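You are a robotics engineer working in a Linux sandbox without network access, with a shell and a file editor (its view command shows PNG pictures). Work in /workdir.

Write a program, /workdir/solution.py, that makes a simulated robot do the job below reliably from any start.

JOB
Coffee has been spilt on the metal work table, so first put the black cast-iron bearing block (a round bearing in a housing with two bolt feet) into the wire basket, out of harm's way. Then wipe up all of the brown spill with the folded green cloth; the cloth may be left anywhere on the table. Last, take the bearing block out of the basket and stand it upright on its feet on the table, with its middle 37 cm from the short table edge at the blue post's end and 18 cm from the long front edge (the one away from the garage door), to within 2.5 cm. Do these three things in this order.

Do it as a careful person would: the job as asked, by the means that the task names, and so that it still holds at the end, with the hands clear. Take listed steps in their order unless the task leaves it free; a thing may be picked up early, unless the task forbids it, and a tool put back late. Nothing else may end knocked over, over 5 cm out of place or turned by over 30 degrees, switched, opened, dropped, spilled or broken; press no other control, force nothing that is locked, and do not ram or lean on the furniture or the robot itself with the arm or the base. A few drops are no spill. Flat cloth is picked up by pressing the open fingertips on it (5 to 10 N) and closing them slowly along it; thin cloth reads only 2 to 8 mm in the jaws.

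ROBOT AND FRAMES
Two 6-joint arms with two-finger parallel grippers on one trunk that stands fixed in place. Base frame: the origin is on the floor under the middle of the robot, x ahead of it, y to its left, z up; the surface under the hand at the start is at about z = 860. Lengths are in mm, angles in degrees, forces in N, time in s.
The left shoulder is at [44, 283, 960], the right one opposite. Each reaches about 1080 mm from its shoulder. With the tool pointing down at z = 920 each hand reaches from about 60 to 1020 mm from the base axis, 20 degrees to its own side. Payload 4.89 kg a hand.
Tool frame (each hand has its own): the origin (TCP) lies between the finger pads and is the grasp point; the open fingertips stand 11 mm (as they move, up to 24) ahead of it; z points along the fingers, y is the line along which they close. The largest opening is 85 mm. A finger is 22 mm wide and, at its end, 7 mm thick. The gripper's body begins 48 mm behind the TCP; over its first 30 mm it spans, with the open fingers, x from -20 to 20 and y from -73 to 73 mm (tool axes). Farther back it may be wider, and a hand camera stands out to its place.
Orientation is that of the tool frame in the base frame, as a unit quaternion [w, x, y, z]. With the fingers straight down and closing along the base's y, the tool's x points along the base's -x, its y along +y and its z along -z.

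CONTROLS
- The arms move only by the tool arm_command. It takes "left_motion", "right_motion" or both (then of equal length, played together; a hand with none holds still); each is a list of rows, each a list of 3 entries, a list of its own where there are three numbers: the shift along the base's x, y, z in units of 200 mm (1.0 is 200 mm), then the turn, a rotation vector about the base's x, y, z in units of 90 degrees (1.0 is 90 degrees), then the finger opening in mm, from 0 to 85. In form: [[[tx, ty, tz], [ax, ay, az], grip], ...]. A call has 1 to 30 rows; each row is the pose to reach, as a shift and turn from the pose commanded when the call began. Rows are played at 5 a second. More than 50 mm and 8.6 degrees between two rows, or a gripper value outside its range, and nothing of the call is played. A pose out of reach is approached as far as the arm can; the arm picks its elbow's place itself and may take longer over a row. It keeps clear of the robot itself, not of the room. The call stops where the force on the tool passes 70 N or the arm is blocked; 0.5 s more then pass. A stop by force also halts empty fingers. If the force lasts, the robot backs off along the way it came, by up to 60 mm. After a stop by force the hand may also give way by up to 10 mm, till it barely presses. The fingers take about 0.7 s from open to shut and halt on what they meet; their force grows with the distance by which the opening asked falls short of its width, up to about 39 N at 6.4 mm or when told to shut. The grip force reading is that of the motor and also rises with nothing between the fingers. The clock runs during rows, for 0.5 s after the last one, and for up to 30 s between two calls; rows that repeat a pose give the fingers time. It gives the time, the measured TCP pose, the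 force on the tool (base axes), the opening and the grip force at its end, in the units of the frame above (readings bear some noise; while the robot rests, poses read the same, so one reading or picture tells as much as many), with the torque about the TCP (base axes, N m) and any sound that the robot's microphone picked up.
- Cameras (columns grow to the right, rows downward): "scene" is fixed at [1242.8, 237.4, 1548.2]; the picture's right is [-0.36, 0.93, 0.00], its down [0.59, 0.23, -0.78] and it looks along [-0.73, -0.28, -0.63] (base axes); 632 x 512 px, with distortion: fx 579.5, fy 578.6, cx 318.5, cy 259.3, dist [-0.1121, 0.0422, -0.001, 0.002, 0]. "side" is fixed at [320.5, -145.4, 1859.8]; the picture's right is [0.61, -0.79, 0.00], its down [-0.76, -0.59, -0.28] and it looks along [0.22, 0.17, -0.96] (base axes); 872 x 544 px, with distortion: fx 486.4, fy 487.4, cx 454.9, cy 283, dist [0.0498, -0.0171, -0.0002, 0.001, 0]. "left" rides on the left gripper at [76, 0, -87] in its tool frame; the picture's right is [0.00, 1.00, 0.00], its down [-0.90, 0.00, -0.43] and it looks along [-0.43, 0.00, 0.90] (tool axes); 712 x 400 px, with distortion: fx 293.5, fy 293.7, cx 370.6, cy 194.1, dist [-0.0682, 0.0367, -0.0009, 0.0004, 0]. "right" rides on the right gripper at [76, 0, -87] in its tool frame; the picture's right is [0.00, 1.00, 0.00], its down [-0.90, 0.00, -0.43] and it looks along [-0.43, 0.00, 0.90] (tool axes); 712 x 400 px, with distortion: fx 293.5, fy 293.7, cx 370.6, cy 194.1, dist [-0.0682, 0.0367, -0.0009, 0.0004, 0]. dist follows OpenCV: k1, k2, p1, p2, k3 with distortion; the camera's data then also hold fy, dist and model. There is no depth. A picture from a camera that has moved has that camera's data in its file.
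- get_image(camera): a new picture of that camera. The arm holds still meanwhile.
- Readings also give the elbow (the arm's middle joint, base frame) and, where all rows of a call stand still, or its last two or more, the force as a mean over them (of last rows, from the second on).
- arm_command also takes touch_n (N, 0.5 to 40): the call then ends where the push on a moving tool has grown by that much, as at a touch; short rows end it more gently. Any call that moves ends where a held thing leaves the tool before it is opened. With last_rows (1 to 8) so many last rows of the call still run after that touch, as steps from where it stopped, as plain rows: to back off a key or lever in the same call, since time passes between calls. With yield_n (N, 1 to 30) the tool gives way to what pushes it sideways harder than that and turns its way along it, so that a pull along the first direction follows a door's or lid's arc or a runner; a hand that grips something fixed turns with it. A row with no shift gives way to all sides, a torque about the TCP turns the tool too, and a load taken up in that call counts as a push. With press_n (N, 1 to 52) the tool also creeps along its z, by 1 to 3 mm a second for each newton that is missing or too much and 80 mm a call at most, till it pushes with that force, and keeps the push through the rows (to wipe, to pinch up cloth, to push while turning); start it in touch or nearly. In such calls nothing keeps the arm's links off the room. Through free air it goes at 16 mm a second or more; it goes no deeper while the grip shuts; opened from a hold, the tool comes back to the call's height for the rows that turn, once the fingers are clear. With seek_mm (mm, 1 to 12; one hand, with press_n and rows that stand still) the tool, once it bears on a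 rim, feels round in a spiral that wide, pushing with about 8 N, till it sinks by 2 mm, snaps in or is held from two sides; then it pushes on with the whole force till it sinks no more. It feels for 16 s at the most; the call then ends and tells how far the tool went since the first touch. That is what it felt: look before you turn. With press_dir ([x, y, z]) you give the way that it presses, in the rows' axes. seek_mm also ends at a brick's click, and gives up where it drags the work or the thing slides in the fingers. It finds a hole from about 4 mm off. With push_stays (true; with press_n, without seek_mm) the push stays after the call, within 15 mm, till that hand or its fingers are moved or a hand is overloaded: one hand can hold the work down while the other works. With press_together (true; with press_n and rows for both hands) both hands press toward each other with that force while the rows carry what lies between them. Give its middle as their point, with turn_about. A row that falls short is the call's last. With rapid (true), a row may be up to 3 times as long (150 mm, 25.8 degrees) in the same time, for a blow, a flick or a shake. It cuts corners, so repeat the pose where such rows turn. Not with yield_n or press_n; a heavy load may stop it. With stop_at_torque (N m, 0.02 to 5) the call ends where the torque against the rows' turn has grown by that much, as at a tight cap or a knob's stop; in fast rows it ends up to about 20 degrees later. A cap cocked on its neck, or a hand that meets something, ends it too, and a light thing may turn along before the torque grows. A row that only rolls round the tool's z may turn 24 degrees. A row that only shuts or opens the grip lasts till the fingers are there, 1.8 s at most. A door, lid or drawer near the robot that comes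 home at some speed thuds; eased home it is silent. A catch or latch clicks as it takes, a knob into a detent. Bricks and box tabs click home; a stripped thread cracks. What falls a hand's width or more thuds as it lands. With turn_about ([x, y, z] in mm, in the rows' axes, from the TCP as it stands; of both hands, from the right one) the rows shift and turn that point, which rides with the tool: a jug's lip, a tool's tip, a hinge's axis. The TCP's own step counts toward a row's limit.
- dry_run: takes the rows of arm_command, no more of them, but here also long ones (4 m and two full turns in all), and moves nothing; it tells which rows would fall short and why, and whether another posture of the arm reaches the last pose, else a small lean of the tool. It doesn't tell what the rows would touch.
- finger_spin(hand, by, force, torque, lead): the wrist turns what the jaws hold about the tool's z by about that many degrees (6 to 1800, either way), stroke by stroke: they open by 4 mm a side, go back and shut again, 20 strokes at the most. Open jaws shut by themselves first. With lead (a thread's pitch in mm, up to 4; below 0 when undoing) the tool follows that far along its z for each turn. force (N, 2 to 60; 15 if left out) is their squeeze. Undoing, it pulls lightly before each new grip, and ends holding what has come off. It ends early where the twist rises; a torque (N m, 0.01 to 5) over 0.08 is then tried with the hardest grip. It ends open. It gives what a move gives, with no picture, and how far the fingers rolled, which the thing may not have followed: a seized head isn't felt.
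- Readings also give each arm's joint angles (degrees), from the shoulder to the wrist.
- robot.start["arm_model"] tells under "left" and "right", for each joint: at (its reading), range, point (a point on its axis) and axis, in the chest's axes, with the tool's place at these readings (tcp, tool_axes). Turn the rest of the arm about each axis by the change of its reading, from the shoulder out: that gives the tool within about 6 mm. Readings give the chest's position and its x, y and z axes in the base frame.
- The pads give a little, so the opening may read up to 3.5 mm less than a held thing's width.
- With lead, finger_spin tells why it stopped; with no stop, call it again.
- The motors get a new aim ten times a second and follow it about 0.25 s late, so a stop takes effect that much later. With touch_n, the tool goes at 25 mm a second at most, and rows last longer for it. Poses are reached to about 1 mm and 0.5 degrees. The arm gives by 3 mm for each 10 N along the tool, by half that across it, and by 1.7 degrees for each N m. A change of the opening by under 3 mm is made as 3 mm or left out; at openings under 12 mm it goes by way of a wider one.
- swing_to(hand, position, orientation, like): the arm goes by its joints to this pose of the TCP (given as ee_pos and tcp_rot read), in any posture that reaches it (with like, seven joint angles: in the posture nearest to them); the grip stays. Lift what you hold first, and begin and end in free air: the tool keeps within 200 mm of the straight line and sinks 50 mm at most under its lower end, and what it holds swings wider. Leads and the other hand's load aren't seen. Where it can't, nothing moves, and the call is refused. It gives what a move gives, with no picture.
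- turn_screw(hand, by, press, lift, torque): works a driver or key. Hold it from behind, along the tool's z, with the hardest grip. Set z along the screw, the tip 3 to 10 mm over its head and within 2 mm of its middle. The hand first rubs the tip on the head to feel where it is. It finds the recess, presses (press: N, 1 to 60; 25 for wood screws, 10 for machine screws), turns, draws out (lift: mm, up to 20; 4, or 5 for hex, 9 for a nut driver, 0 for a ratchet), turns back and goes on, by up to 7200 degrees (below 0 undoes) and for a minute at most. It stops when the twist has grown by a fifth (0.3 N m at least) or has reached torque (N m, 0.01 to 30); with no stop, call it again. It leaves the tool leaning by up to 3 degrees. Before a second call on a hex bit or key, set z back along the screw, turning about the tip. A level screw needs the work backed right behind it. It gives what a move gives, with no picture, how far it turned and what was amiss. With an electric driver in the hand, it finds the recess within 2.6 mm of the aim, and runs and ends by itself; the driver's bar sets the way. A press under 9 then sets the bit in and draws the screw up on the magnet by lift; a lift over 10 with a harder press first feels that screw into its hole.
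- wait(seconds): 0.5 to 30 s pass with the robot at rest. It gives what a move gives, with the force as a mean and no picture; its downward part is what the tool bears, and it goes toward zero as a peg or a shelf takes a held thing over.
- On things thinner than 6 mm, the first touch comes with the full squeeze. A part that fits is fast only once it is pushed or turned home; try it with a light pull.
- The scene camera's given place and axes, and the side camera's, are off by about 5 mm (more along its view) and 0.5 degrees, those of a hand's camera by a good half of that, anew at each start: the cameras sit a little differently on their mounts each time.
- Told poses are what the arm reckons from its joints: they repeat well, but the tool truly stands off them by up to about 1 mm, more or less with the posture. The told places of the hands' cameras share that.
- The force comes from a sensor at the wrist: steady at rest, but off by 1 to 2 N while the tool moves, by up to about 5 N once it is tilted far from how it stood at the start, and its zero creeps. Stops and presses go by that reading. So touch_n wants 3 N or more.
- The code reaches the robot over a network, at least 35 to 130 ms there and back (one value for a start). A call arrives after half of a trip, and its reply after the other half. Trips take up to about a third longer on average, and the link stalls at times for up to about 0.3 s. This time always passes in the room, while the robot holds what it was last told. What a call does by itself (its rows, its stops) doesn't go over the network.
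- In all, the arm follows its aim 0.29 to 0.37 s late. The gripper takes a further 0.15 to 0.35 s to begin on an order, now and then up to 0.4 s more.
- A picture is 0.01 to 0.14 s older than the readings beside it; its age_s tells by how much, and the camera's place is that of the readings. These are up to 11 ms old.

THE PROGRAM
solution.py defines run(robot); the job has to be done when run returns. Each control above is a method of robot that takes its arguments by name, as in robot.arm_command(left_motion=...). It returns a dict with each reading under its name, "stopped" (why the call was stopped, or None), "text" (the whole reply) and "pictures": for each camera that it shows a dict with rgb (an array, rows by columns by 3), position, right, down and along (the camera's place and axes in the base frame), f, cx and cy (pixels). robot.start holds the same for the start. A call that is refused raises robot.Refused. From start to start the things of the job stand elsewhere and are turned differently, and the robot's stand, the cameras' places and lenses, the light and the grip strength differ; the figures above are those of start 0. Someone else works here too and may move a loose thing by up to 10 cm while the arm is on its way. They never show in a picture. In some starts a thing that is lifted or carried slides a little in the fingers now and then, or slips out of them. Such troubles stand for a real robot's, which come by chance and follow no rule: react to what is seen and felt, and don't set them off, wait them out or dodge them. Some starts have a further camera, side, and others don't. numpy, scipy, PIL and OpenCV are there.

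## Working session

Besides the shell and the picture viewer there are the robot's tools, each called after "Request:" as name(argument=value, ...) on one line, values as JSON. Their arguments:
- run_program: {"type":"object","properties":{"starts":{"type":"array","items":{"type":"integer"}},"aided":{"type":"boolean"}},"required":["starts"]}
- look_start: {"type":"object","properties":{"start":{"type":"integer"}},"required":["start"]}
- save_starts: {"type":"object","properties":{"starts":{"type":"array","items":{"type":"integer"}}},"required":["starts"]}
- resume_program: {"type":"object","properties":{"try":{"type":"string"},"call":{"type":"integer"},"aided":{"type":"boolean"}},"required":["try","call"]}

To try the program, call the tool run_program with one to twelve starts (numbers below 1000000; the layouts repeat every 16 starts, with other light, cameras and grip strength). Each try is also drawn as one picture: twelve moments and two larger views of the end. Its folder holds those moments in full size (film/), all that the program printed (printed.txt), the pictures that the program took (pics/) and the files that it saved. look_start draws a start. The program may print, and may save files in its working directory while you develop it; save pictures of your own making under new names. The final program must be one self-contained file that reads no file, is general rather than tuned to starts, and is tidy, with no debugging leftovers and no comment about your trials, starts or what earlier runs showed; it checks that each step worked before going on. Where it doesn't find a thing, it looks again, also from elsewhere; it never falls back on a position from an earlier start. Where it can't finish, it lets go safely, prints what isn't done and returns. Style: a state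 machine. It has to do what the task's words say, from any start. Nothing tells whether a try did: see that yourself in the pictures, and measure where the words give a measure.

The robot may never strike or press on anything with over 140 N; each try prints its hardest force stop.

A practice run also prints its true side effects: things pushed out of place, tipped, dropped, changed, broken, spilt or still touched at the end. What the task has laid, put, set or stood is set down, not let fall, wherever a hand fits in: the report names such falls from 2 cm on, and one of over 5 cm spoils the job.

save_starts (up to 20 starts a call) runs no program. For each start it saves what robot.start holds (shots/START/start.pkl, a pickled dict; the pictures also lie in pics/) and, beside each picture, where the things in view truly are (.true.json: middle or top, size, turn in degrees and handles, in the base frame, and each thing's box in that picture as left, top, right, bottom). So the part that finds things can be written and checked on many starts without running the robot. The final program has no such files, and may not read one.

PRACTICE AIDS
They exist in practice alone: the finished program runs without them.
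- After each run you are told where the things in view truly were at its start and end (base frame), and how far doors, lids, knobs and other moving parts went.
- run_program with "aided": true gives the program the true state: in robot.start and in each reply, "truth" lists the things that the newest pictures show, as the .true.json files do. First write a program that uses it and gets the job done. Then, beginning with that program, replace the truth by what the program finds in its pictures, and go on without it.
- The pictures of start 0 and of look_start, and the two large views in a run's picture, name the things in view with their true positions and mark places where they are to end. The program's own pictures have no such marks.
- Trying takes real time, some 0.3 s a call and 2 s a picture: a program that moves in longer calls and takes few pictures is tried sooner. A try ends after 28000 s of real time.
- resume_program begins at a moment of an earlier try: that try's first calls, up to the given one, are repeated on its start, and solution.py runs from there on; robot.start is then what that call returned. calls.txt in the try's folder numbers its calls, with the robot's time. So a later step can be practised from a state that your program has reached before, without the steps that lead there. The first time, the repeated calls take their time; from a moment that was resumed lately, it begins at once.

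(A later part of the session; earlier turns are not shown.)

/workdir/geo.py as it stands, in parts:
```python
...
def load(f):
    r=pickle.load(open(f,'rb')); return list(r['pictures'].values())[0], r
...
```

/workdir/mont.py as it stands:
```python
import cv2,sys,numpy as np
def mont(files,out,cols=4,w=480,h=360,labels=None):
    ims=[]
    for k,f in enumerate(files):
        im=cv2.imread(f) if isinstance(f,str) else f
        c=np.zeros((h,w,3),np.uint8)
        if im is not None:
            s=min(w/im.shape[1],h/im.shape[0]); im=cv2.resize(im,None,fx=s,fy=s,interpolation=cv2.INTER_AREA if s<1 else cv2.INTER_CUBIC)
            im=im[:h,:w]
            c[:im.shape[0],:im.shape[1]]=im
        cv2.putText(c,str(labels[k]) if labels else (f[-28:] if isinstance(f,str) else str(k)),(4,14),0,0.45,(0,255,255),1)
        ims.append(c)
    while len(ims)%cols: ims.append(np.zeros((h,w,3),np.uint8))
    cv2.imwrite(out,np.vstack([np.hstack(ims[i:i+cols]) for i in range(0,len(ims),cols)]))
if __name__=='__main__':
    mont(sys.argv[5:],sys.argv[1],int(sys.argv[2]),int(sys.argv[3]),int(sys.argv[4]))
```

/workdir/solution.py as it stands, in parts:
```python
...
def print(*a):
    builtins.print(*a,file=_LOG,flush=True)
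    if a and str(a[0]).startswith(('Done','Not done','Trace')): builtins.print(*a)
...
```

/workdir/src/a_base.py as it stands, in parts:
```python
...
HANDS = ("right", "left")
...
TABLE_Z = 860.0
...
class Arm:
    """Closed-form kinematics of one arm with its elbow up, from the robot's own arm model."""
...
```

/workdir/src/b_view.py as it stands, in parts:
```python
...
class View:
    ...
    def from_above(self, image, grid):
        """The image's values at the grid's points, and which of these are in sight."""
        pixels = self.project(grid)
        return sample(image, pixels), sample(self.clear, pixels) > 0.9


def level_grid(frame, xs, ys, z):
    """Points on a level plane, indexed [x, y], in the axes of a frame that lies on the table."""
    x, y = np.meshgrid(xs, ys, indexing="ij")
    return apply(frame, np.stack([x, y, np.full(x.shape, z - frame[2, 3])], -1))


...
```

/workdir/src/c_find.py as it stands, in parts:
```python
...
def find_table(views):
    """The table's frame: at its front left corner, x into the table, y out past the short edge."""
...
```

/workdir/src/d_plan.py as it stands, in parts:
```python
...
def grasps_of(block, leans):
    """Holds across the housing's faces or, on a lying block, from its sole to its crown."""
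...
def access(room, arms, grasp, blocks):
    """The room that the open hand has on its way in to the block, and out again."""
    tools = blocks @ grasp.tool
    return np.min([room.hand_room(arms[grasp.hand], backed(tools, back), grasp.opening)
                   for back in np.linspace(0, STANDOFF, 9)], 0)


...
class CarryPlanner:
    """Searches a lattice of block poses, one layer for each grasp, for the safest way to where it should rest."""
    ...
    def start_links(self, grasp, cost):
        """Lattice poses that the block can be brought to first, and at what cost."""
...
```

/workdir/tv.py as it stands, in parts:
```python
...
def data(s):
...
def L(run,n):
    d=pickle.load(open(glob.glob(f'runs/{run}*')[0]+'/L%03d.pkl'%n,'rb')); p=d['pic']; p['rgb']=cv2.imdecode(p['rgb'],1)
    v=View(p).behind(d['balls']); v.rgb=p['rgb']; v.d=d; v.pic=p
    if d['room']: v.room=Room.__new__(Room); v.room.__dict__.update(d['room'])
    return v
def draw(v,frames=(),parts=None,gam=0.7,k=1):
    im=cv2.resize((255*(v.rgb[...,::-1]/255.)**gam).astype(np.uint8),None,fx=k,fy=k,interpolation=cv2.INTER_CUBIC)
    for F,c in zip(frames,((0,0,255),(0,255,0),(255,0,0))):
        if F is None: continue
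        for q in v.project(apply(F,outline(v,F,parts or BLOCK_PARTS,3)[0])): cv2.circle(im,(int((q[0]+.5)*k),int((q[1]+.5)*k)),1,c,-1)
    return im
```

```bash
cd /workdir && cat > t1.py <<'E'
exec(open('tv.py').read())
import sys
st=pickle.load(open('shots/0/start.pkl','rb'))
v=L('011_start0',19); room=v.room
arms={h:Arm(st,h) for h in HANDS}
v2=L('011_start0',20); block=v2.d['block']; print(block.round(2), v2.d['hold'])
room=v2.room
print(room.lane, room.basket.round(1), room.cloth.round(1))
gs=grasps_of(block,(40,))
for g in gs: print(g.hand, access(room,arms,g,block[None]))
P=CarryPlanner(room,arms,block,gs)
for g,c in zip(gs,P.costs): print(np.isfinite(c).sum(), P.start_links(g,c))
E
python3 t1.py; grep -n -B12 -A3 "no way" runs/011_start5/log.txt | cut -c1-200| head -60
```

```text
[[ 9.0000e-02 -1.0000e+00  0.0000e+00  7.3327e+02]
 [ 9.9000e-01  9.0000e-02  5.0000e-02 -1.3590e+01]
 [-5.0000e-02 -0.0000e+00  1.0000e+00  8.9547e+02]
 [ 0.0000e+00  0.0000e+00  0.0000e+00  1.0000e+00]] None
None [[-2.000e-01 -1.000e+00  0.000e+00  5.502e+02]
 [ 1.000e+00 -2.000e-01 -0.000e+00 -2.800e+02]
 [ 0.000e+00  0.000e+00  1.000e+00  8.590e+02]
 [ 0.000e+00  0.000e+00  0.000e+00  1.000e+00]] [[ 1.000e+00 -1.000e-01  0.000e+00  6.297e+02]
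 [ 1.000e-01  1.000e+00  0.000e+00  2.512e+02]
 [ 0.000e+00  0.000e+00  1.000e+00  8.600e+02]
 [ 0.000e+00  0.000e+00  0.000e+00  1.000e+00]]
right [-50.]
right [-3.54956055]
left [-7.81481934]
left [-50.]
44138 (array([37168, 37192, 37220, 37224, 37227, 37228, 37233, 37234, 37258,
       37282, 37291, 37292, 37301, 37302, 37311, 37312, 37323, 37324,
       37347, 37348, 37371, 39716, 39770, 39794, 39824, 39829, 39830,
       39835, 39836, 39842, 39866, 39890, 39899, 39900, 39909, 39910,
       39919, 39920, 39933, 39934, 39957, 39958, 39982, 40004, 40005,
       40006, 40029, 40030, 40053, 40054, 40077, 40078, 40101, 40102,
       40125, 42822, 42846, 42870, 42876, 42882, 42888, 42896, 42920,
       42944, 42957, 42958, 42971, 42972, 42985, 42986, 43001, 43002,
       43026, 43050, 43073, 43074, 43097, 43098, 43121, 43122, 43145,
       43146, 43169, 43170, 43193, 45888, 45892, 45940, 45948, 45956,
       45964, 45974, 45998, 46022, 46035, 46036, 46049, 46050, 46064,
       46082, 46106, 46130, 46153, 46154, 46177, 46178, 46201, 46202,
       46225, 46226, 46250, 49030, 49040, 49050, 49060, 49070, 49094,
       49118, 49136, 49154, 49172, 49196, 49220]), array([inf, inf, inf, inf, inf, inf, inf, inf, inf, inf, inf, inf, inf,
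       inf, inf, inf, inf, inf, inf, inf, inf, inf, inf, inf, inf, inf,
       inf, inf, inf, inf, inf, inf, inf, inf, inf, inf, inf, inf, inf,
       inf, inf, inf, inf, inf, inf, inf, inf, inf, inf, inf, inf, inf,
       inf, inf, inf, inf, inf, inf, inf, inf, inf, inf, inf, inf, inf,
       inf, inf, inf, inf, inf, inf, inf, inf, inf, inf, inf, inf, inf,
       inf, inf, inf, inf, inf, inf, inf, inf, inf, inf, inf, inf, inf,
       inf, inf, inf, inf, inf, inf, inf, inf, inf, inf, inf, inf, inf,
       inf, inf, inf, inf, inf, inf, inf, inf, inf, inf, inf, inf, inf,
       inf, inf, inf, inf, inf, inf]))
44180 (array([37167, 37168, 37189, 37190, 37191, 37192, 37213, 37214, 37215,
       37223, 37224, 37227, 37228, 37232, 37233, 37234, 37255, 37256,
       37257, 37258, 37279, 37280, 37281, 37282, 37291, 37292, 37301,
       37302, 37310, 37311, 37312, 37322, 37323, 37324, 37345, 37346,
       37347, 37348, 37369, 37370, 37371, 39716, 39737, 39738, 39739,
       39740, 39761, 39762, 39763, 39767, 39769, 39770, 39791, 39792,
       39793, 39794, 39815, 39816, 39817, 39829, 39830, 39834, 39835,
       39836, 39840, 39841, 39842, 39863, 39864, 39865, 39866, 39887,
       39888, 39889, 39890, 39899, 39900, 39909, 39910, 39919, 39920,
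       39932, 39933, 39934, 39955, 39956, 39957, 39958, 39979, 39980,
       39981, 39982, 40005, 40006, 40029, 40030, 40053, 40054, 40076,
       40077, 40078, 40099, 40100, 40101, 40102, 40123, 40124, 40125,
       42766, 42787, 42788, 42789, 42790, 42811, 42812, 42813, 42819,
       42821, 42822, 42843, 42844, 42845, 42846, 42867, 42868, 42869,
       42876, 42881, 42882, 42886, 42887, 42888, 42894, 42895, 42896,
       42917, 42918, 42919, 42920, 42941, 42942, 42943, 42944, 42957,
       42958, 42971, 42972, 42985, 42986, 43000, 43001, 43002, 43023,
       43024, 43025, 43026, 43047, 43048, 43049, 43050, 43073, 43074,
       43097, 43098, 43121, 43122, 43144, 43145, 43146, 43167, 43168,
       43169, 43170, 43191, 43192, 43193, 45887, 45888, 45891, 45892,
       45913, 45914, 45915, 45916, 45937, 45938, 45939, 45947, 45948,
       45954, 45955, 45956, 45962, 45963, 45964, 45971, 45972, 45973,
       45974, 45995, 45996, 45997, 45998, 46019, 46020, 46021, 46022,
       46035, 46036, 46049, 46050, 46062, 46063, 46064, 46080, 46081,
       46082, 46103, 46104, 46105, 46106, 46127, 46128, 46129, 46130,
       46153, 46154, 46177, 46178, 46201, 46202, 46224, 46225, 46226,
       46247, 46248, 46249, 46250, 46271, 46272, 46273, 49039, 49040,
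       49048, 49049, 49050, 49058, 49059, 49060, 49067, 49068, 49069,
       49070, 49091, 49092, 49093, 49094, 49115, 49116, 49117, 49118,
       49135, 49136, 49153, 49154, 49170, 49171, 49172, 49194, 49195,
       49196, 49217, 49218, 49219, 49220, 49241, 49242, 49243]), array([inf, inf, inf, inf, inf, inf, inf, inf, inf, inf, inf, inf, inf,
       inf, inf, inf, inf, inf, inf, inf, inf, inf, inf, inf, inf, inf,
       inf, inf, inf, inf, inf, inf, inf, inf, inf, inf, inf, inf, inf,
       inf, inf, inf, inf, inf, inf, inf, inf, inf, inf, inf, inf, inf,
       inf, inf, inf, inf, inf, inf, inf, inf, inf, inf, inf, inf, inf,
       inf, inf, inf, inf, inf, inf, inf, inf, inf, inf, inf, inf, inf,
       inf, inf, inf, inf, inf, inf, inf, inf, inf, inf, inf, inf, inf,
       inf, inf, inf, inf, inf, inf, inf, inf, inf, inf, inf, inf, inf,
       inf, inf, inf, inf, inf, inf, inf, inf, inf, inf, inf, inf, inf,
       inf, inf, inf, inf, inf, inf, inf, inf, inf, inf, inf, inf, inf,
       inf, inf, inf, inf, inf, inf, inf, inf, inf, inf, inf, inf, inf,
       inf, inf, inf, inf, inf, inf, inf, inf, inf, inf, inf, inf, inf,
       inf, inf, inf, inf, inf, inf, inf, inf, inf, inf, inf, inf, inf,
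       inf, inf, inf, inf, inf, inf, inf, inf, inf, inf, inf, inf, inf,
       inf, inf, inf, inf, inf, inf, inf, inf, inf, inf, inf, inf, inf,
       inf, inf, inf, inf, inf, inf, inf, inf, inf, inf, inf, inf, inf,
       inf, inf, inf, inf, inf, inf, inf, inf, inf, inf, inf, inf, inf,
       inf, inf, inf, inf, inf, inf, inf, inf, inf, inf, inf, inf, inf,
       inf, inf, inf, inf, inf, inf, inf, inf, inf, inf, inf, inf, inf,
       inf, inf, inf, inf, inf, inf, inf, inf, inf, inf, inf, inf, inf,
       inf, inf, inf, inf, inf, inf, inf, inf, inf, inf, inf, inf, inf,
       inf, inf, inf, inf, inf]))
37195 (array([37167, 37168, 37189, 37190, 37191, 37192, 37213, 37214, 37215,
       37220, 37224, 37227, 37228, 37232, 37233, 37234, 37255, 37256,
       37257, 37258, 37279, 37280, 37281, 37282, 37291, 37292, 37300,
       37301, 37302, 37309, 37310, 37311, 37312, 37321, 37322, 37323,
       37324, 37345, 37346, 37347, 37348, 37369, 37370, 37371, 39716,
       39737, 39738, 39739, 39740, 39761, 39762, 39763, 39767, 39769,
       39770, 39791, 39792, 39793, 39794, 39815, 39816, 39817, 39824,
       39829, 39830, 39834, 39835, 39836, 39840, 39841, 39842, 39863,
       39864, 39865, 39866, 39887, 39888, 39889, 39890, 39899, 39900,
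       39908, 39909, 39910, 39917, 39918, 39919, 39920, 39931, 39932,
       39933, 39934, 39955, 39956, 39957, 39958, 39979, 39980, 39981,
       39982, 40004, 40005, 40006, 40028, 40029, 40030, 40051, 40052,
       40053, 40054, 40075, 40076, 40077, 40078, 40099, 40100, 40101,
       40102, 40123, 40124, 40125, 42766, 42787, 42788, 42789, 42790,
       42811, 42812, 42813, 42819, 42821, 42822, 42843, 42844, 42845,
       42846, 42867, 42868, 42869, 42870, 42876, 42881, 42882, 42886,
       42887, 42888, 42894, 42895, 42896, 42917, 42918, 42919, 42920,
       42941, 42942, 42943, 42944, 42956, 42957, 42958, 42970, 42971,
       42972, 42983, 42984, 42985, 42986, 42999, 43000, 43001, 43002,
       43023, 43024, 43025, 43026, 43047, 43048, 43049, 43050, 43072,
       43073, 43074, 43096, 43097, 43098, 43119, 43120, 43121, 43122,
       43143, 43144, 43145, 43146, 43167, 43168, 43169, 43170, 43191,
       43192, 43193, 45887, 45888, 45891, 45892, 45913, 45914, 45915,
       45916, 45937, 45938, 45939, 45940, 45948, 45955, 45956, 45962,
       45963, 45964, 45971, 45972, 45973, 45974, 45995, 45996, 45997,
       45998, 46019, 46020, 46021, 46022, 46034, 46035, 46036, 46048,
       46049, 46050, 46061, 46062, 46063, 46064, 46079, 46080, 46081,
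       46082, 46103, 46104, 46105, 46106, 46127, 46128, 46129, 46130,
       46152, 46153, 46154, 46176, 46177, 46178, 46199, 46200, 46201,
       46202, 46223, 46224, 46225, 46226, 46247, 46248, 46249, 46250,
       46271, 46272, 46273, 49030, 49039, 49040, 49048, 49049, 49050,
       49057, 49058, 49059, 49060, 49067, 49068, 49069, 49070, 49091,
       49092, 49093, 49094, 49115, 49116, 49117, 49118, 49134, 49135,
       49136, 49152, 49153, 49154, 49169, 49170, 49171, 49172, 49193,
       49194, 49195, 49196, 49217, 49218, 49219, 49220, 49241, 49242,
       49243]), array([inf, inf, inf, inf, inf, inf, inf, inf, inf, inf, inf, inf, inf,
       inf, inf, inf, inf, inf, inf, inf, inf, inf, inf, inf, inf, inf,
       inf, inf, inf, inf, inf, inf, inf, inf, inf, inf, inf, inf, inf,
       inf, inf, inf, inf, inf, inf, inf, inf, inf, inf, inf, inf, inf,
       inf, inf, inf, inf, inf, inf, inf, inf, inf, inf, inf, inf, inf,
       inf, inf, inf, inf, inf, inf, inf, inf, inf, inf, inf, inf, inf,
       inf, inf, inf, inf, inf, inf, inf, inf, inf, inf, inf, inf, inf,
       inf, inf, inf, inf, inf, inf, inf, inf, inf, inf, inf, inf, inf,
       inf, inf, inf, inf, inf, inf, inf, inf, inf, inf, inf, inf, inf,
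       inf, inf, inf, inf, inf, inf, inf, inf, inf, inf, inf, inf, inf,
       inf, inf, inf, inf, inf, inf, inf, inf, inf, inf, inf, inf, inf,
       inf, inf, inf, inf, inf, inf, inf, inf, inf, inf, inf, inf, inf,
       inf, inf, inf, inf, inf, inf, inf, inf, inf, inf, inf, inf, inf,
       inf, inf, inf, inf, inf, inf, inf, inf, inf, inf, inf, inf, inf,
       inf, inf, inf, inf, inf, inf, inf, inf, inf, inf, inf, inf, inf,
       inf, inf, inf, inf, inf, inf, inf, inf, inf, inf, inf, inf, inf,
       inf, inf, inf, inf, inf, inf, inf, inf, inf, inf, inf, inf, inf,
       inf, inf, inf, inf, inf, inf, inf, inf, inf, inf, inf, inf, inf,
       inf, inf, inf, inf, inf, inf, inf, inf, inf, inf, inf, inf, inf,
       inf, inf, inf, inf, inf, inf, inf, inf, inf, inf, inf, inf, inf,
       inf, inf, inf, inf, inf, inf, inf, inf, inf, inf, inf, inf, inf,
       inf, inf, inf, inf, inf, inf, inf, inf, inf, inf, inf, inf, inf,
       inf, inf, inf, inf, inf, inf, inf, inf, inf, inf, inf, inf, inf,
       inf, inf, inf, inf, inf, inf, inf, inf, inf, inf, inf, inf, inf,
       inf, inf, inf, inf]))
37219 (array([37189, 37213, 37232, 37255, 37279, 37289, 37290, 37299, 37300,
       37309, 37310, 37321, 37322, 37345, 37346, 37369, 37370, 39737,
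       39761, 39791, 39792, 39815, 39822, 39828, 39834, 39840, 39863,
       39864, 39887, 39888, 39897, 39898, 39907, 39908, 39917, 39918,
       39931, 39932, 39955, 39956, 39979, 39980, 40004, 40005, 40027,
       40028, 40029, 40051, 40052, 40075, 40076, 40099, 40100, 40123,
       40124, 42787, 42788, 42811, 42812, 42843, 42844, 42867, 42868,
       42874, 42880, 42886, 42894, 42917, 42918, 42941, 42942, 42955,
       42956, 42957, 42969, 42970, 42971, 42983, 42984, 42985, 42999,
       43000, 43023, 43024, 43047, 43048, 43072, 43073, 43095, 43096,
       43097, 43119, 43120, 43121, 43143, 43144, 43145, 43167, 43168,
       43191, 43192, 45913, 45914, 45937, 45938, 45946, 45947, 45954,
       45955, 45962, 45963, 45971, 45972, 45973, 45995, 45996, 46019,
       46020, 46033, 46034, 46035, 46047, 46048, 46049, 46061, 46062,
       46063, 46079, 46080, 46081, 46103, 46104, 46105, 46127, 46128,
       46151, 46152, 46153, 46175, 46176, 46177, 46199, 46200, 46201,
       46223, 46224, 46225, 46247, 46248, 46249, 46271, 46272, 46273,
       49037, 49038, 49039, 49047, 49048, 49049, 49057, 49058, 49059,
       49067, 49068, 49069, 49091, 49092, 49093, 49115, 49116, 49117,
       49133, 49134, 49135, 49151, 49152, 49153, 49169, 49170, 49171,
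       49193, 49194, 49195, 49217, 49218, 49219, 49241, 49242, 49243]), array([inf, inf, inf, inf, inf, inf, inf, inf, inf, inf, inf, inf, inf,
       inf, inf, inf, inf, inf, inf, inf, inf, inf, inf, inf, inf, inf,
       inf, inf, inf, inf, inf, inf, inf, inf, inf, inf, inf, inf, inf,
       inf, inf, inf, inf, inf, inf, inf, inf, inf, inf, inf, inf, inf,
       inf, inf, inf, inf, inf, inf, inf, inf, inf, inf, inf, inf, inf,
       inf, inf, inf, inf, inf, inf, inf, inf, inf, inf, inf, inf, inf,
       inf, inf, inf, inf, inf, inf, inf, inf, inf, inf, inf, inf, inf,
       inf, inf, inf, inf, inf, inf, inf, inf, inf, inf, inf, inf, inf,
       inf, inf, inf, inf, inf, inf, inf, inf, inf, inf, inf, inf, inf,
       inf, inf, inf, inf, inf, inf, inf, inf, inf, inf, inf, inf, inf,
       inf, inf, inf, inf, inf, inf, inf, inf, inf, inf, inf, inf, inf,
       inf, inf, inf, inf, inf, inf, inf, inf, inf, inf, inf, inf, inf,
       inf, inf, inf, inf, inf, inf, inf, inf, inf, inf, inf, inf, inf,
       inf, inf, inf, inf, inf, inf, inf, inf, inf, inf, inf, inf, inf,
       inf, inf, inf, inf, inf, inf, inf]))
137-   t115.8 r n3 [684  38 913] yaw 90 err 0.4 w 31.2 f [-0.1, 0.8, -4.9]   
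138-   look 26 right black [688, 34, 909] y-90.0 t5 wire  [520, -210, 960] y0.0 t0 folde [463, 286, 870] y-179.0 t0
139-      held_block [688  36 909] yaw 90 tilt 4 roll -0 0.80
140-== put_down (task 0)
141-   t117.2 r n3 [684  38 909] yaw 90 err 0.5 w 31.2 f [-0.1, 2.4, -4.3]   
142-   t119.0 r n10 [684  39 901] yaw 90 err 11.9 w 31.2 f [0.2, 2.0, -5.1] {'touch_n': 4} stopped in row 6 (right hand): the force 
143-== let_go (task 0)
144-   t121.3 r n6 [684  38 902] yaw 90 err 1.6 w 48.0 f [0.1, -0.4, 0.4]   
145-   t123.8 r n9 [ 683  -19 1019] yaw 90 err 0.7 w 48.0 f [0.3, -0.4, 0.6]   
146-   look 27 right black [688, 36, 893] y-90.0 t0 wire  [520, -210, 960] y0.0 t0 folde [463, 286, 870] y-179.0 t0
147-      settle_block [688  37 895] yaw 90 tilt 3 roll 0 0.80
148-== choose (task 0)
149:choose: found no way to move the block
150-== recover (task 0)
151-== survey (task 0)
152-   t135.1 r n16 [ 537 -440 1309] yaw 0 err 0.9 w 48.0 f [0.1, 0.0, 0.2]   
--
171-      table [394. 410.] spot [574.  40.] cloth [467 278 860] yaw 92 tilt 0 roll 0 spill 1562 [553.  95. 860.]
172-== locate (task 0)
173-   t167.6 l n9 [ 654   32 1044] yaw -0 err 0.9 w 85.0 f [0.2, -0.2, 0.5]   
174-   look 32 left black [688, 36, 893] y-90.0 t0 wire  [520, -210, 960] y0.0 t0 folde [463, 286, 870] y-179.0 t0
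175-      search_block [689  34 893] yaw -89 tilt 1 roll 0 0.82
176-      search_block [563  99 875] yaw 91 tilt 98 roll 82 0.54
177-      search_block [873 126 896] yaw -90 tilt 43 roll -43 0.36
178-      search_block [ 698 -104  886] yaw 89 tilt 71 roll 71 0.44
179-   t173.6 l n13 [ 676  105 1027] yaw -80 err 1.0 w 85.0 f [0.3, -0.7, 0.7]   
180-   look 33 left black [688, 36, 893] y-90.0 t0 wire  [520, -210, 960] y0.0 t0 folde [463, 286, 870] y-179.0 t0
181-      search_block [687  35 896] yaw 89 tilt 4 roll -1 0.76
182-== choose (task 0)
183:choose: found no way to move the block
184-== recover (task 0)
185-== survey (task 0)
186-   t185.4 l n13 [ 489  369 1291] yaw -80 err 0.6 w 85.0 f [-0.3, -1.1, 1.2]   
--
205-      table [394. 410.] spot [574.  40.] cloth [460 281 860] yaw 1 tilt 0 roll 0 spill 1450 [550.  97. 860.]
206-== locate (task 0)
207-   t219.0 l n10 [ 656   33 1040] yaw 1 err 1.0 w 85.0 f [-0.1, -0.5, 0.2]   
208-   look 38 left black [688, 36, 893] y-90.0 t0 wire  [520, -210, 960] y0.0 t0 folde [463, 286, 870] y-179.0 t0
209-      search_block [688  33 894] yaw -90 tilt 2 roll 1 0.82
210-      search_block [563  98 875] yaw 91 tilt 99 roll 81 0.55
211-      search_block [826 135 895] yaw 90 tilt 48 roll -48 0.41
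212-      search_block [ 697 -155  886] yaw -91 tilt 70 roll -70 0.50
213-   t225.0 l n13 [ 676  -38 1028] yaw 80 err 0.7 w 85.0 f [0.2, 0.1, -0.3]   
214-   look 39 left black [688, 36, 893] y-90.0 t0 wire  [520, -210, 960] y0.0 t0 folde [463, 286, 870] y-179.0 t0
215-      search_block [689  35 892] yaw 90 tilt 0 roll 0 0.76
216-== choose (task 0)
217:choose: found no way to move the block
218-== recover (task 0)
219-== survey (task 0)
220-   t239.3 l n24 [ 489  369 1292] yaw -80 err 0.5 w 85.0 f [-0.7, -0.7, 1.1]   
--
239-      table [394. 410.] spot [574.  40.] cloth [465 279 860] yaw 91 tilt 0 roll 0 spill 1201 [554.  95. 860.]
240-== locate (task 0)
241-   t272.8 l n10 [ 655   32 1044] yaw 0 err 0.6 w 85.0 f [0.9, -0.5, 0.5]   
242-   look 44 left black [688, 36, 893] y-90.0 t0 wire  [520, -210, 960] y0.0 t0 folde [463, 286, 870] y-179.0 t0
243-      search_block [689  33 893] yaw -89 tilt 1 roll 0 0.83
244-      search_block [563  96 881] yaw -89 tilt 96 roll -82 0.54
245-      search_block [826 135 896] yaw 90 tilt 48 roll -48 0.42
246-      search_block [ 698 -148  886] yaw -91 tilt 70 roll -70 0.47
247-   t278.9 l n13 [ 677  103 1027] yaw -80 err 0.4 w 85.0 f [0.1, -0.6, 0.7]   
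```

```bash
cd /workdir && grep -n -B30 -A3 "didn't arrive" runs/011_start6/log.txt | cut -c1-200| head -70
```

```text
36-== pick (task 0)
37-   t48.7 l n8 [ 916  100 1000] yaw -90 err 0.4 w 85.0 f [0.2, 2.8, 2.3]   
38-   t51.3 l n6 [ 916  100 1000] yaw -90 err 0.2 w 48.5 f [0.0, 3.4, 2.1]   
39-   look 6 left black [923, 13, 893] y-90.0 t0 folde [715, 227, 870] y-16.0 t0
40-      settle_block [924  12 892] yaw 92 tilt 1 roll 1 0.67
41-   t53.6 l n7 [918  52 940] yaw -88 err 1.2 w 48.5 f [1.0, 3.7, 2.3]   
42-   look 7 left black [923, 13, 893] y-90.0 t0 folde [715, 227, 870] y-16.0 t0
43-      settle_block [924  11 892] yaw 93 tilt 2 roll -2 0.69
44-   t56.9 l n12 [919  16 898] yaw -87 err 0.4 w 48.5 f [0.8, 3.2, 2.4] {'touch_n': 6}  
45-   t59.5 l n6 [919  16 899] yaw -87 err 1.1 w 31.4 f [0.7, 3.5, 4.7]   
46-== carry (task 0)
47-   t60.8 l n3 [919  15 912] yaw -86 err 1.4 w 31.4 f [-0.4, 3.7, -4.6]   
48-   look 8 left black [924, 12, 906] y-86.0 t0 folde [715, 227, 870] y-16.0 t0
49-      held_block [924  11 908] yaw 94 tilt 5 roll -0 0.73
50-   look 9 right black [924, 12, 907] y-86.0 t0 folde [715, 227, 870] y-16.0 t0
51-      settle_basket [ 589 -246  860] yaw 6 tilt 2 roll 0 0.77
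52-   t63.5 l n8 [806  21 913] yaw -85 err 0.8 w 31.4 f [0.9, 3.6, -4.4]   
53-   look 10 left black [810, 18, 908] y-86.0 t1 wire  [586, -239, 954] y94.0 t3 folde [715, 227, 870] y-16.0 t0
54-      held_block [811  16 907] yaw 95 tilt 1 roll 0 0.75
55-   look 11 right black [810, 18, 908] y-86.0 t1 wire  [586, -239, 954] y94.0 t3 folde [715, 227, 870] y-16.0 t0
56-      settle_basket [ 589 -247  860] yaw 6 tilt 2 roll 0 0.75
57-   t65.7 l n5 [792   6 913] yaw -100 err 0.6 w 31.4 f [1.2, 4.6, -4.6]   
58-   look 12 left black [796, 2, 907] y-101.0 t1 wire  [586, -239, 954] y94.0 t3 folde [715, 227, 870] y-16.0 t0
59-      held_block [795   0 907] yaw 80 tilt 1 roll -0 0.82
60-   look 13 right black [796, 2, 907] y-101.0 t1 wire  [586, -239, 954] y94.0 t3 folde [715, 227, 870] y-16.0 t0
61-      settle_basket [ 589 -247  860] yaw 6 tilt 2 roll 0 0.74
62-   t68.4 l n8 [ 772 -104  930] yaw -100 err 17.4 w 30.7 f [0.5, 15.8, 26.7]   
63-== let_go (task 0)
64-   t71.5 l n6 [ 773 -104  929] yaw -100 err 0.7 w 47.5 f [1.6, 3.3, 2.1]   
65-   t74.1 l n9 [ 784  -27 1013] yaw -100 err 17.4 w 47.5 f [0.1, 3.4, 1.1]   
66:let_go: the left hand didn't arrive (None)
67-== recover (task 0)
68-== survey (task 0)
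69-   t78.3 l n17 [ 489  370 1291] yaw -80 err 1.0 w 47.5 f [-0.2, 2.9, 1.0]   
```

```bash
cd /workdir && sed -n 30,36p runs/011_start6/log.txt | cut -c1-250; ls runs/011_start6 | grep -v '^L'; sed -n 25,42p runs/011_start6/calls.txt | cut -c1-400; sed -n 69,100p runs/011_start6/log.txt | cut -c1-200
```

```text
      search_block [922 -40 883] yaw 0 tilt 124 roll -56 0.60
   t42.9 l n8 [ 888   76 1027] yaw -60 err 0.8 w 85.0 f [-0.6, 1.4, 0.7]   
   look 5 left black [923, 13, 893] y-90.0 t0 folde [715, 227, 870] y-16.0 t0
      search_block [922  12 893] yaw 90 tilt 1 roll -1 0.72
== choose (task 0)
      way left (923,9,907|-85) (810,16,907|-85) (795,0,907|-100) (772,-114,907|-100) (742,-133,988|-100) (711,-151,988|-115) (652,-220,988|-100) (622,-239,921|-100)
== pick (task 0)
calls.txt
film
film.png
log.txt
pics
printed.txt
solution.py
25 60.9 s get_image
26 61.0 s get_image
27 63.5 s arm_command
28 63.6 s get_image
29 63.8 s get_image
30 65.7 s arm_command
31 65.8 s get_image
32 65.9 s get_image
33 68.4 s arm_command
34 71.5 s arm_command
35 74.1 s arm_command
36 78.3 s arm_command
37 81.7 s arm_command
38 81.8 s get_image
39 84.4 s arm_command
40 84.5 s get_image
41 88.0 s arm_command
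42 91.8 s arm_command
   t78.3 l n17 [ 489  370 1291] yaw -80 err 1.0 w 47.5 f [-0.2, 2.9, 1.0]   
   t81.7 r n13 [ 537 -440 1309] yaw 0 err 0.7 w 85.0 f [-0.9, -0.5, -0.4]   
   look 14 right black [777, -65, 893] y-92.0 t0 folde [715, 227, 870] y-16.0 t0
   t84.4 r n8 [ 544 -230 1288] yaw -0 err 0.5 w 85.0 f [-0.7, -0.9, -0.7]   
   look 15 right black [777, -65, 893] y-92.0 t0 wire  [586, -239, 954] y94.0 t3 folde [715, 227, 870] y-16.0 t0
   t88.0 r n13 [ 507 -540 1288] yaw 75 err 0.4 w 85.0 f [0.0, 0.8, -1.1]   
   t91.8 l n15 [ 607   30 1189] yaw 0 err 0.6 w 47.5 f [0.2, 2.4, -0.6]   
   t94.3 l n6 [ 607   30 1189] yaw 0 err 0.3 w 85.0 f [-0.1, 3.0, -0.3]   
   look 16 left black [777, -65, 893] y-92.0 t0 wire  [586, -239, 954] y94.0 t3 folde [715, 227, 870] y-16.0 t0
   t96.6 l n7 [ 557  200 1236] yaw -1 err 1.4 w 85.0 f [0.8, 1.0, -0.7]   
   look 17 left black [777, -65, 893] y-92.0 t0 folde [715, 227, 870] y-16.0 t0
      find_basket [ 590 -241  854] yaw 4 tilt 3 roll -0 0.77
      search_block [916 178 892] yaw -166 tilt 0 roll 0 0.40
      search_block [775 -68 892] yaw -93 tilt 0 roll 0 0.79
      search_block [887 226 892] yaw -67 tilt 0 roll 0 0.34
      search_block [651  33 892] yaw -67 tilt 0 roll 0 0.32
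      search_block [884 152 877] yaw -131 tilt 104 roll 76 0.39
      search_block [920 245 882] yaw -164 tilt 84 roll -83 0.47
      search_block [ 849 -659  906] yaw -179 tilt 87 roll -59 0.41
      search_block [ 820 -521  887] yaw 97 tilt 68 roll 68 0.37
      table [490. 362.] spot [670.  -8.] cloth [716 222 860] yaw 72 tilt 0 roll 0 spill 1236 [649.  50. 860.]
== locate (task 0)
   t111.7 l n12 [ 741  -68 1040] yaw 1 err 0.9 w 85.0 f [-1.0, 1.4, 0.4]   
   look 18 left black [777, -65, 893] y-92.0 t0 wire  [586, -239, 954] y94.0 t3 folde [715, 227, 870] y-16.0 t0
      search_block [776 -67 893] yaw 88 tilt 1 roll -0 0.74
      search_block [656  16 906] yaw -98 tilt 90 roll -56 0.44
      search_block [ 793 -202  886] yaw -85 tilt 70 roll -70 0.39
   t117.2 l n13 [ 764    4 1027] yaw -80 err 0.5 w 85.0 f [-0.1, 2.3, 0.8]   
   look 19 left black [777, -65, 893] y-92.0 t0 wire  [586, -239, 954] y94.0 t3 folde [715, 227, 870] y-16.0 t0
      search_block [776 -66 894] yaw 88 tilt 1 roll -0 0.72
== choose (task 0)
choose: found no way to move the block
```

View /workdir/start0/pics/000_scene.png

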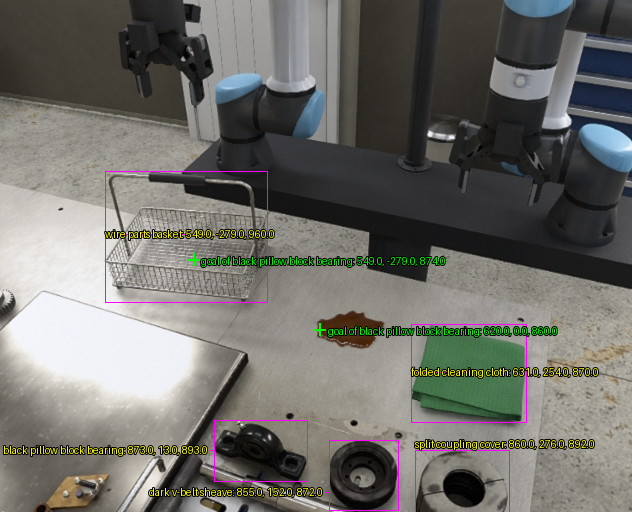

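```bash
cd /workdir && ls runs/011_start6/film runs/011_start6/pics | head -40; cat runs/011_start6/printed.txt | tail -15 | cut -c1-400; cat > t1.py <<'E'
exec(open('tv.py').read())
ims=[];lab=[]
for n in (10,12,13,15,18,19):
    v=L('011_start6',n); ims.append(draw(v,[v.d['block']])); lab.append(str(n))
mont(ims,'v/a.png',2,712,400,lab)
E
python3 t1.py
```

```text
runs/011_start6/film:
00_0s.png
01_20s.png
02_49s.png
03_72s.png
04_92s.png
05_139s.png
06_211s.png
07_259s.png
08_309s.png
09_379s.png
10_458s.png
11_526s.png

runs/011_start6/pics:
000_left.json
000_left.png
000_right.json
000_right.png
000_scene.json
000_scene.png
000_side.json
000_side.png
006_right.json
006_right.png
008_right.json
008_right.png
012_left.json
012_left.png
015_left.json
015_left.png
018_left.json
018_left.png
021_left.json
021_left.png
025_left.json
025_left.png
027_left.json
027_left.png
032_left.json
Not done: put the bearing block into the basket; wipe up the spill; stand the bearing block on its spot
```

View /workdir/v/a.png

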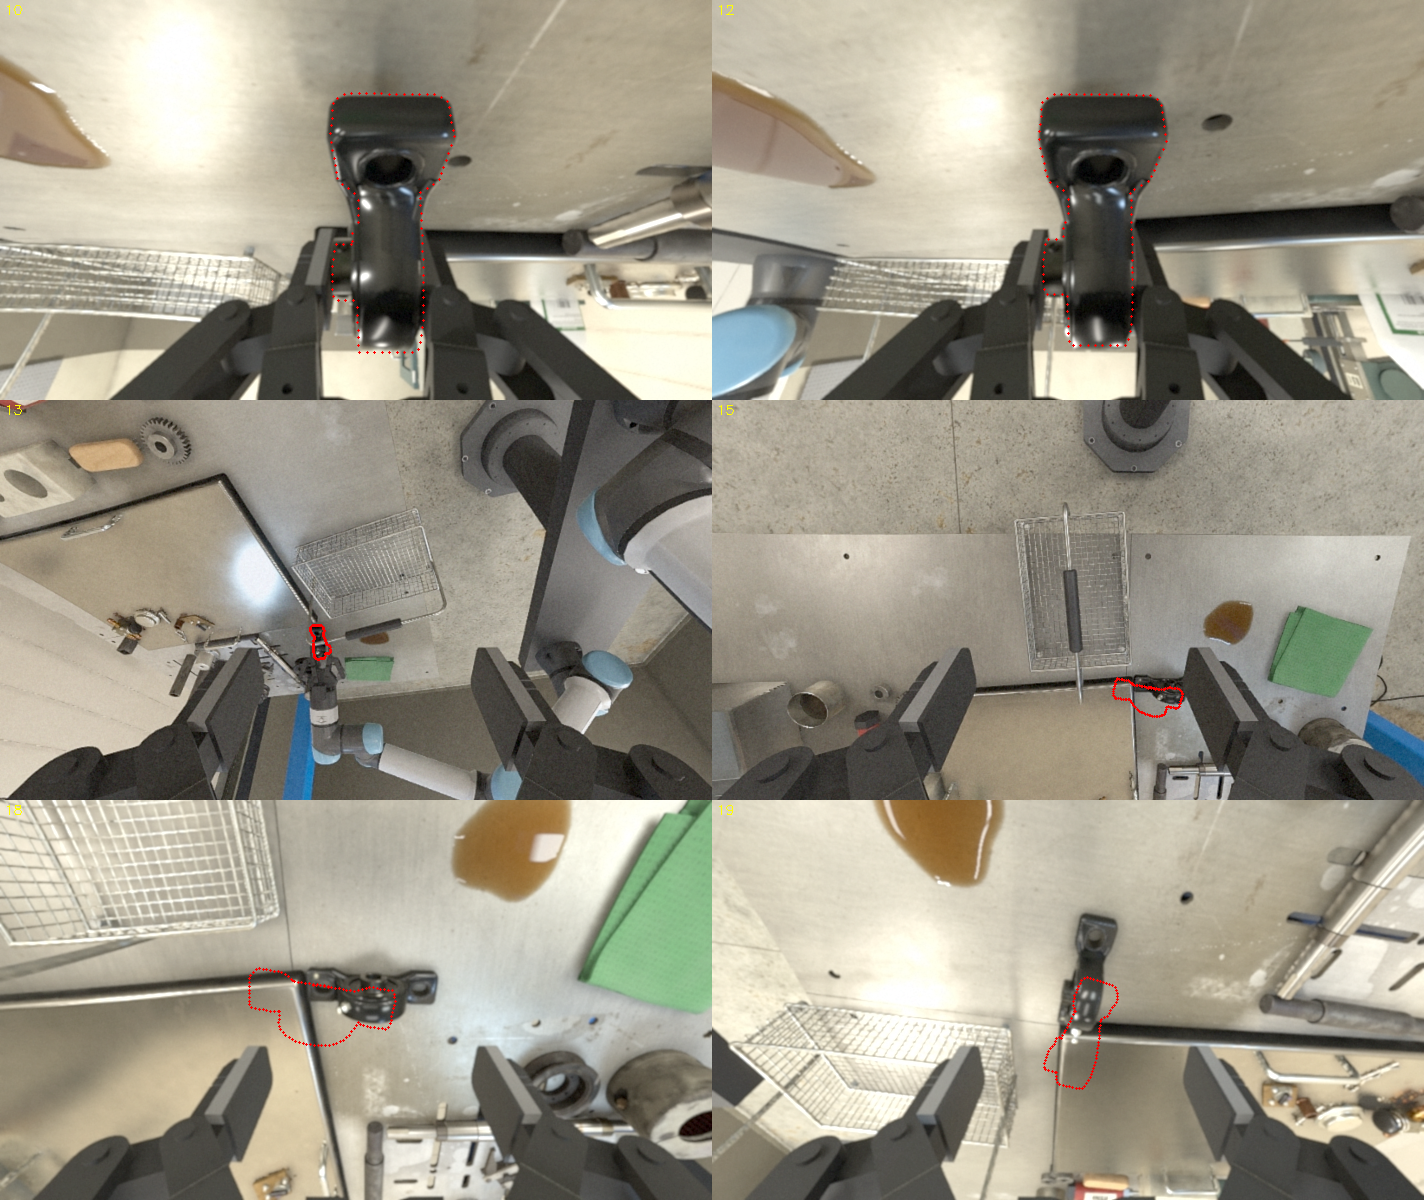

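```bash
cd /workdir && cat > t1.py <<'E'
exec(open('tv.py').read())
ims=[];lab=[]
def top(views,table):
    grid=level_grid(table,np.arange(620,-20,-2.0),np.arange(40,-1100,-2.0),TABLE_Z+20)
    out=np.zeros(grid.shape[:2]+(3,),np.uint8); best=np.full(grid.shape[:2],1e9)
    for v in views:
        c,seen=v.from_above(v.rgb[...,::-1].astype(np.float32),grid)
        d=np.linalg.norm(grid-v.place,axis=-1); m=seen&(d<best); out[m]=c[m]; best[m]=d[m]
    for x in (280,340): cv2.line(out,(0,(620-x)//2),(out.shape[1],(620-x)//2),(0,0,255),1)
    for y in range(0,-1100,-100): cv2.line(out,((40-y)//2,0),((40-y)//2,8),(0,0,255),1)
    return out
for s in (0,1,5,6):
    vs=[L('011_start%d'%s,n) for n in range(4)]; t=L('011_start%d'%s,4).room.table
    ims.append(top(vs,t)); lab.append(str(s))
for s in S:
    V,tr,d=data(s); vs=list(V.values())[:4]; t=find_table(vs); ims.append(top(vs,t)); lab.append('%d (%d)'%(s,s%16))
mont(ims,'v/a.png',3,570,320,lab)
E
python3 t1.py
```

```text
(no output)
```

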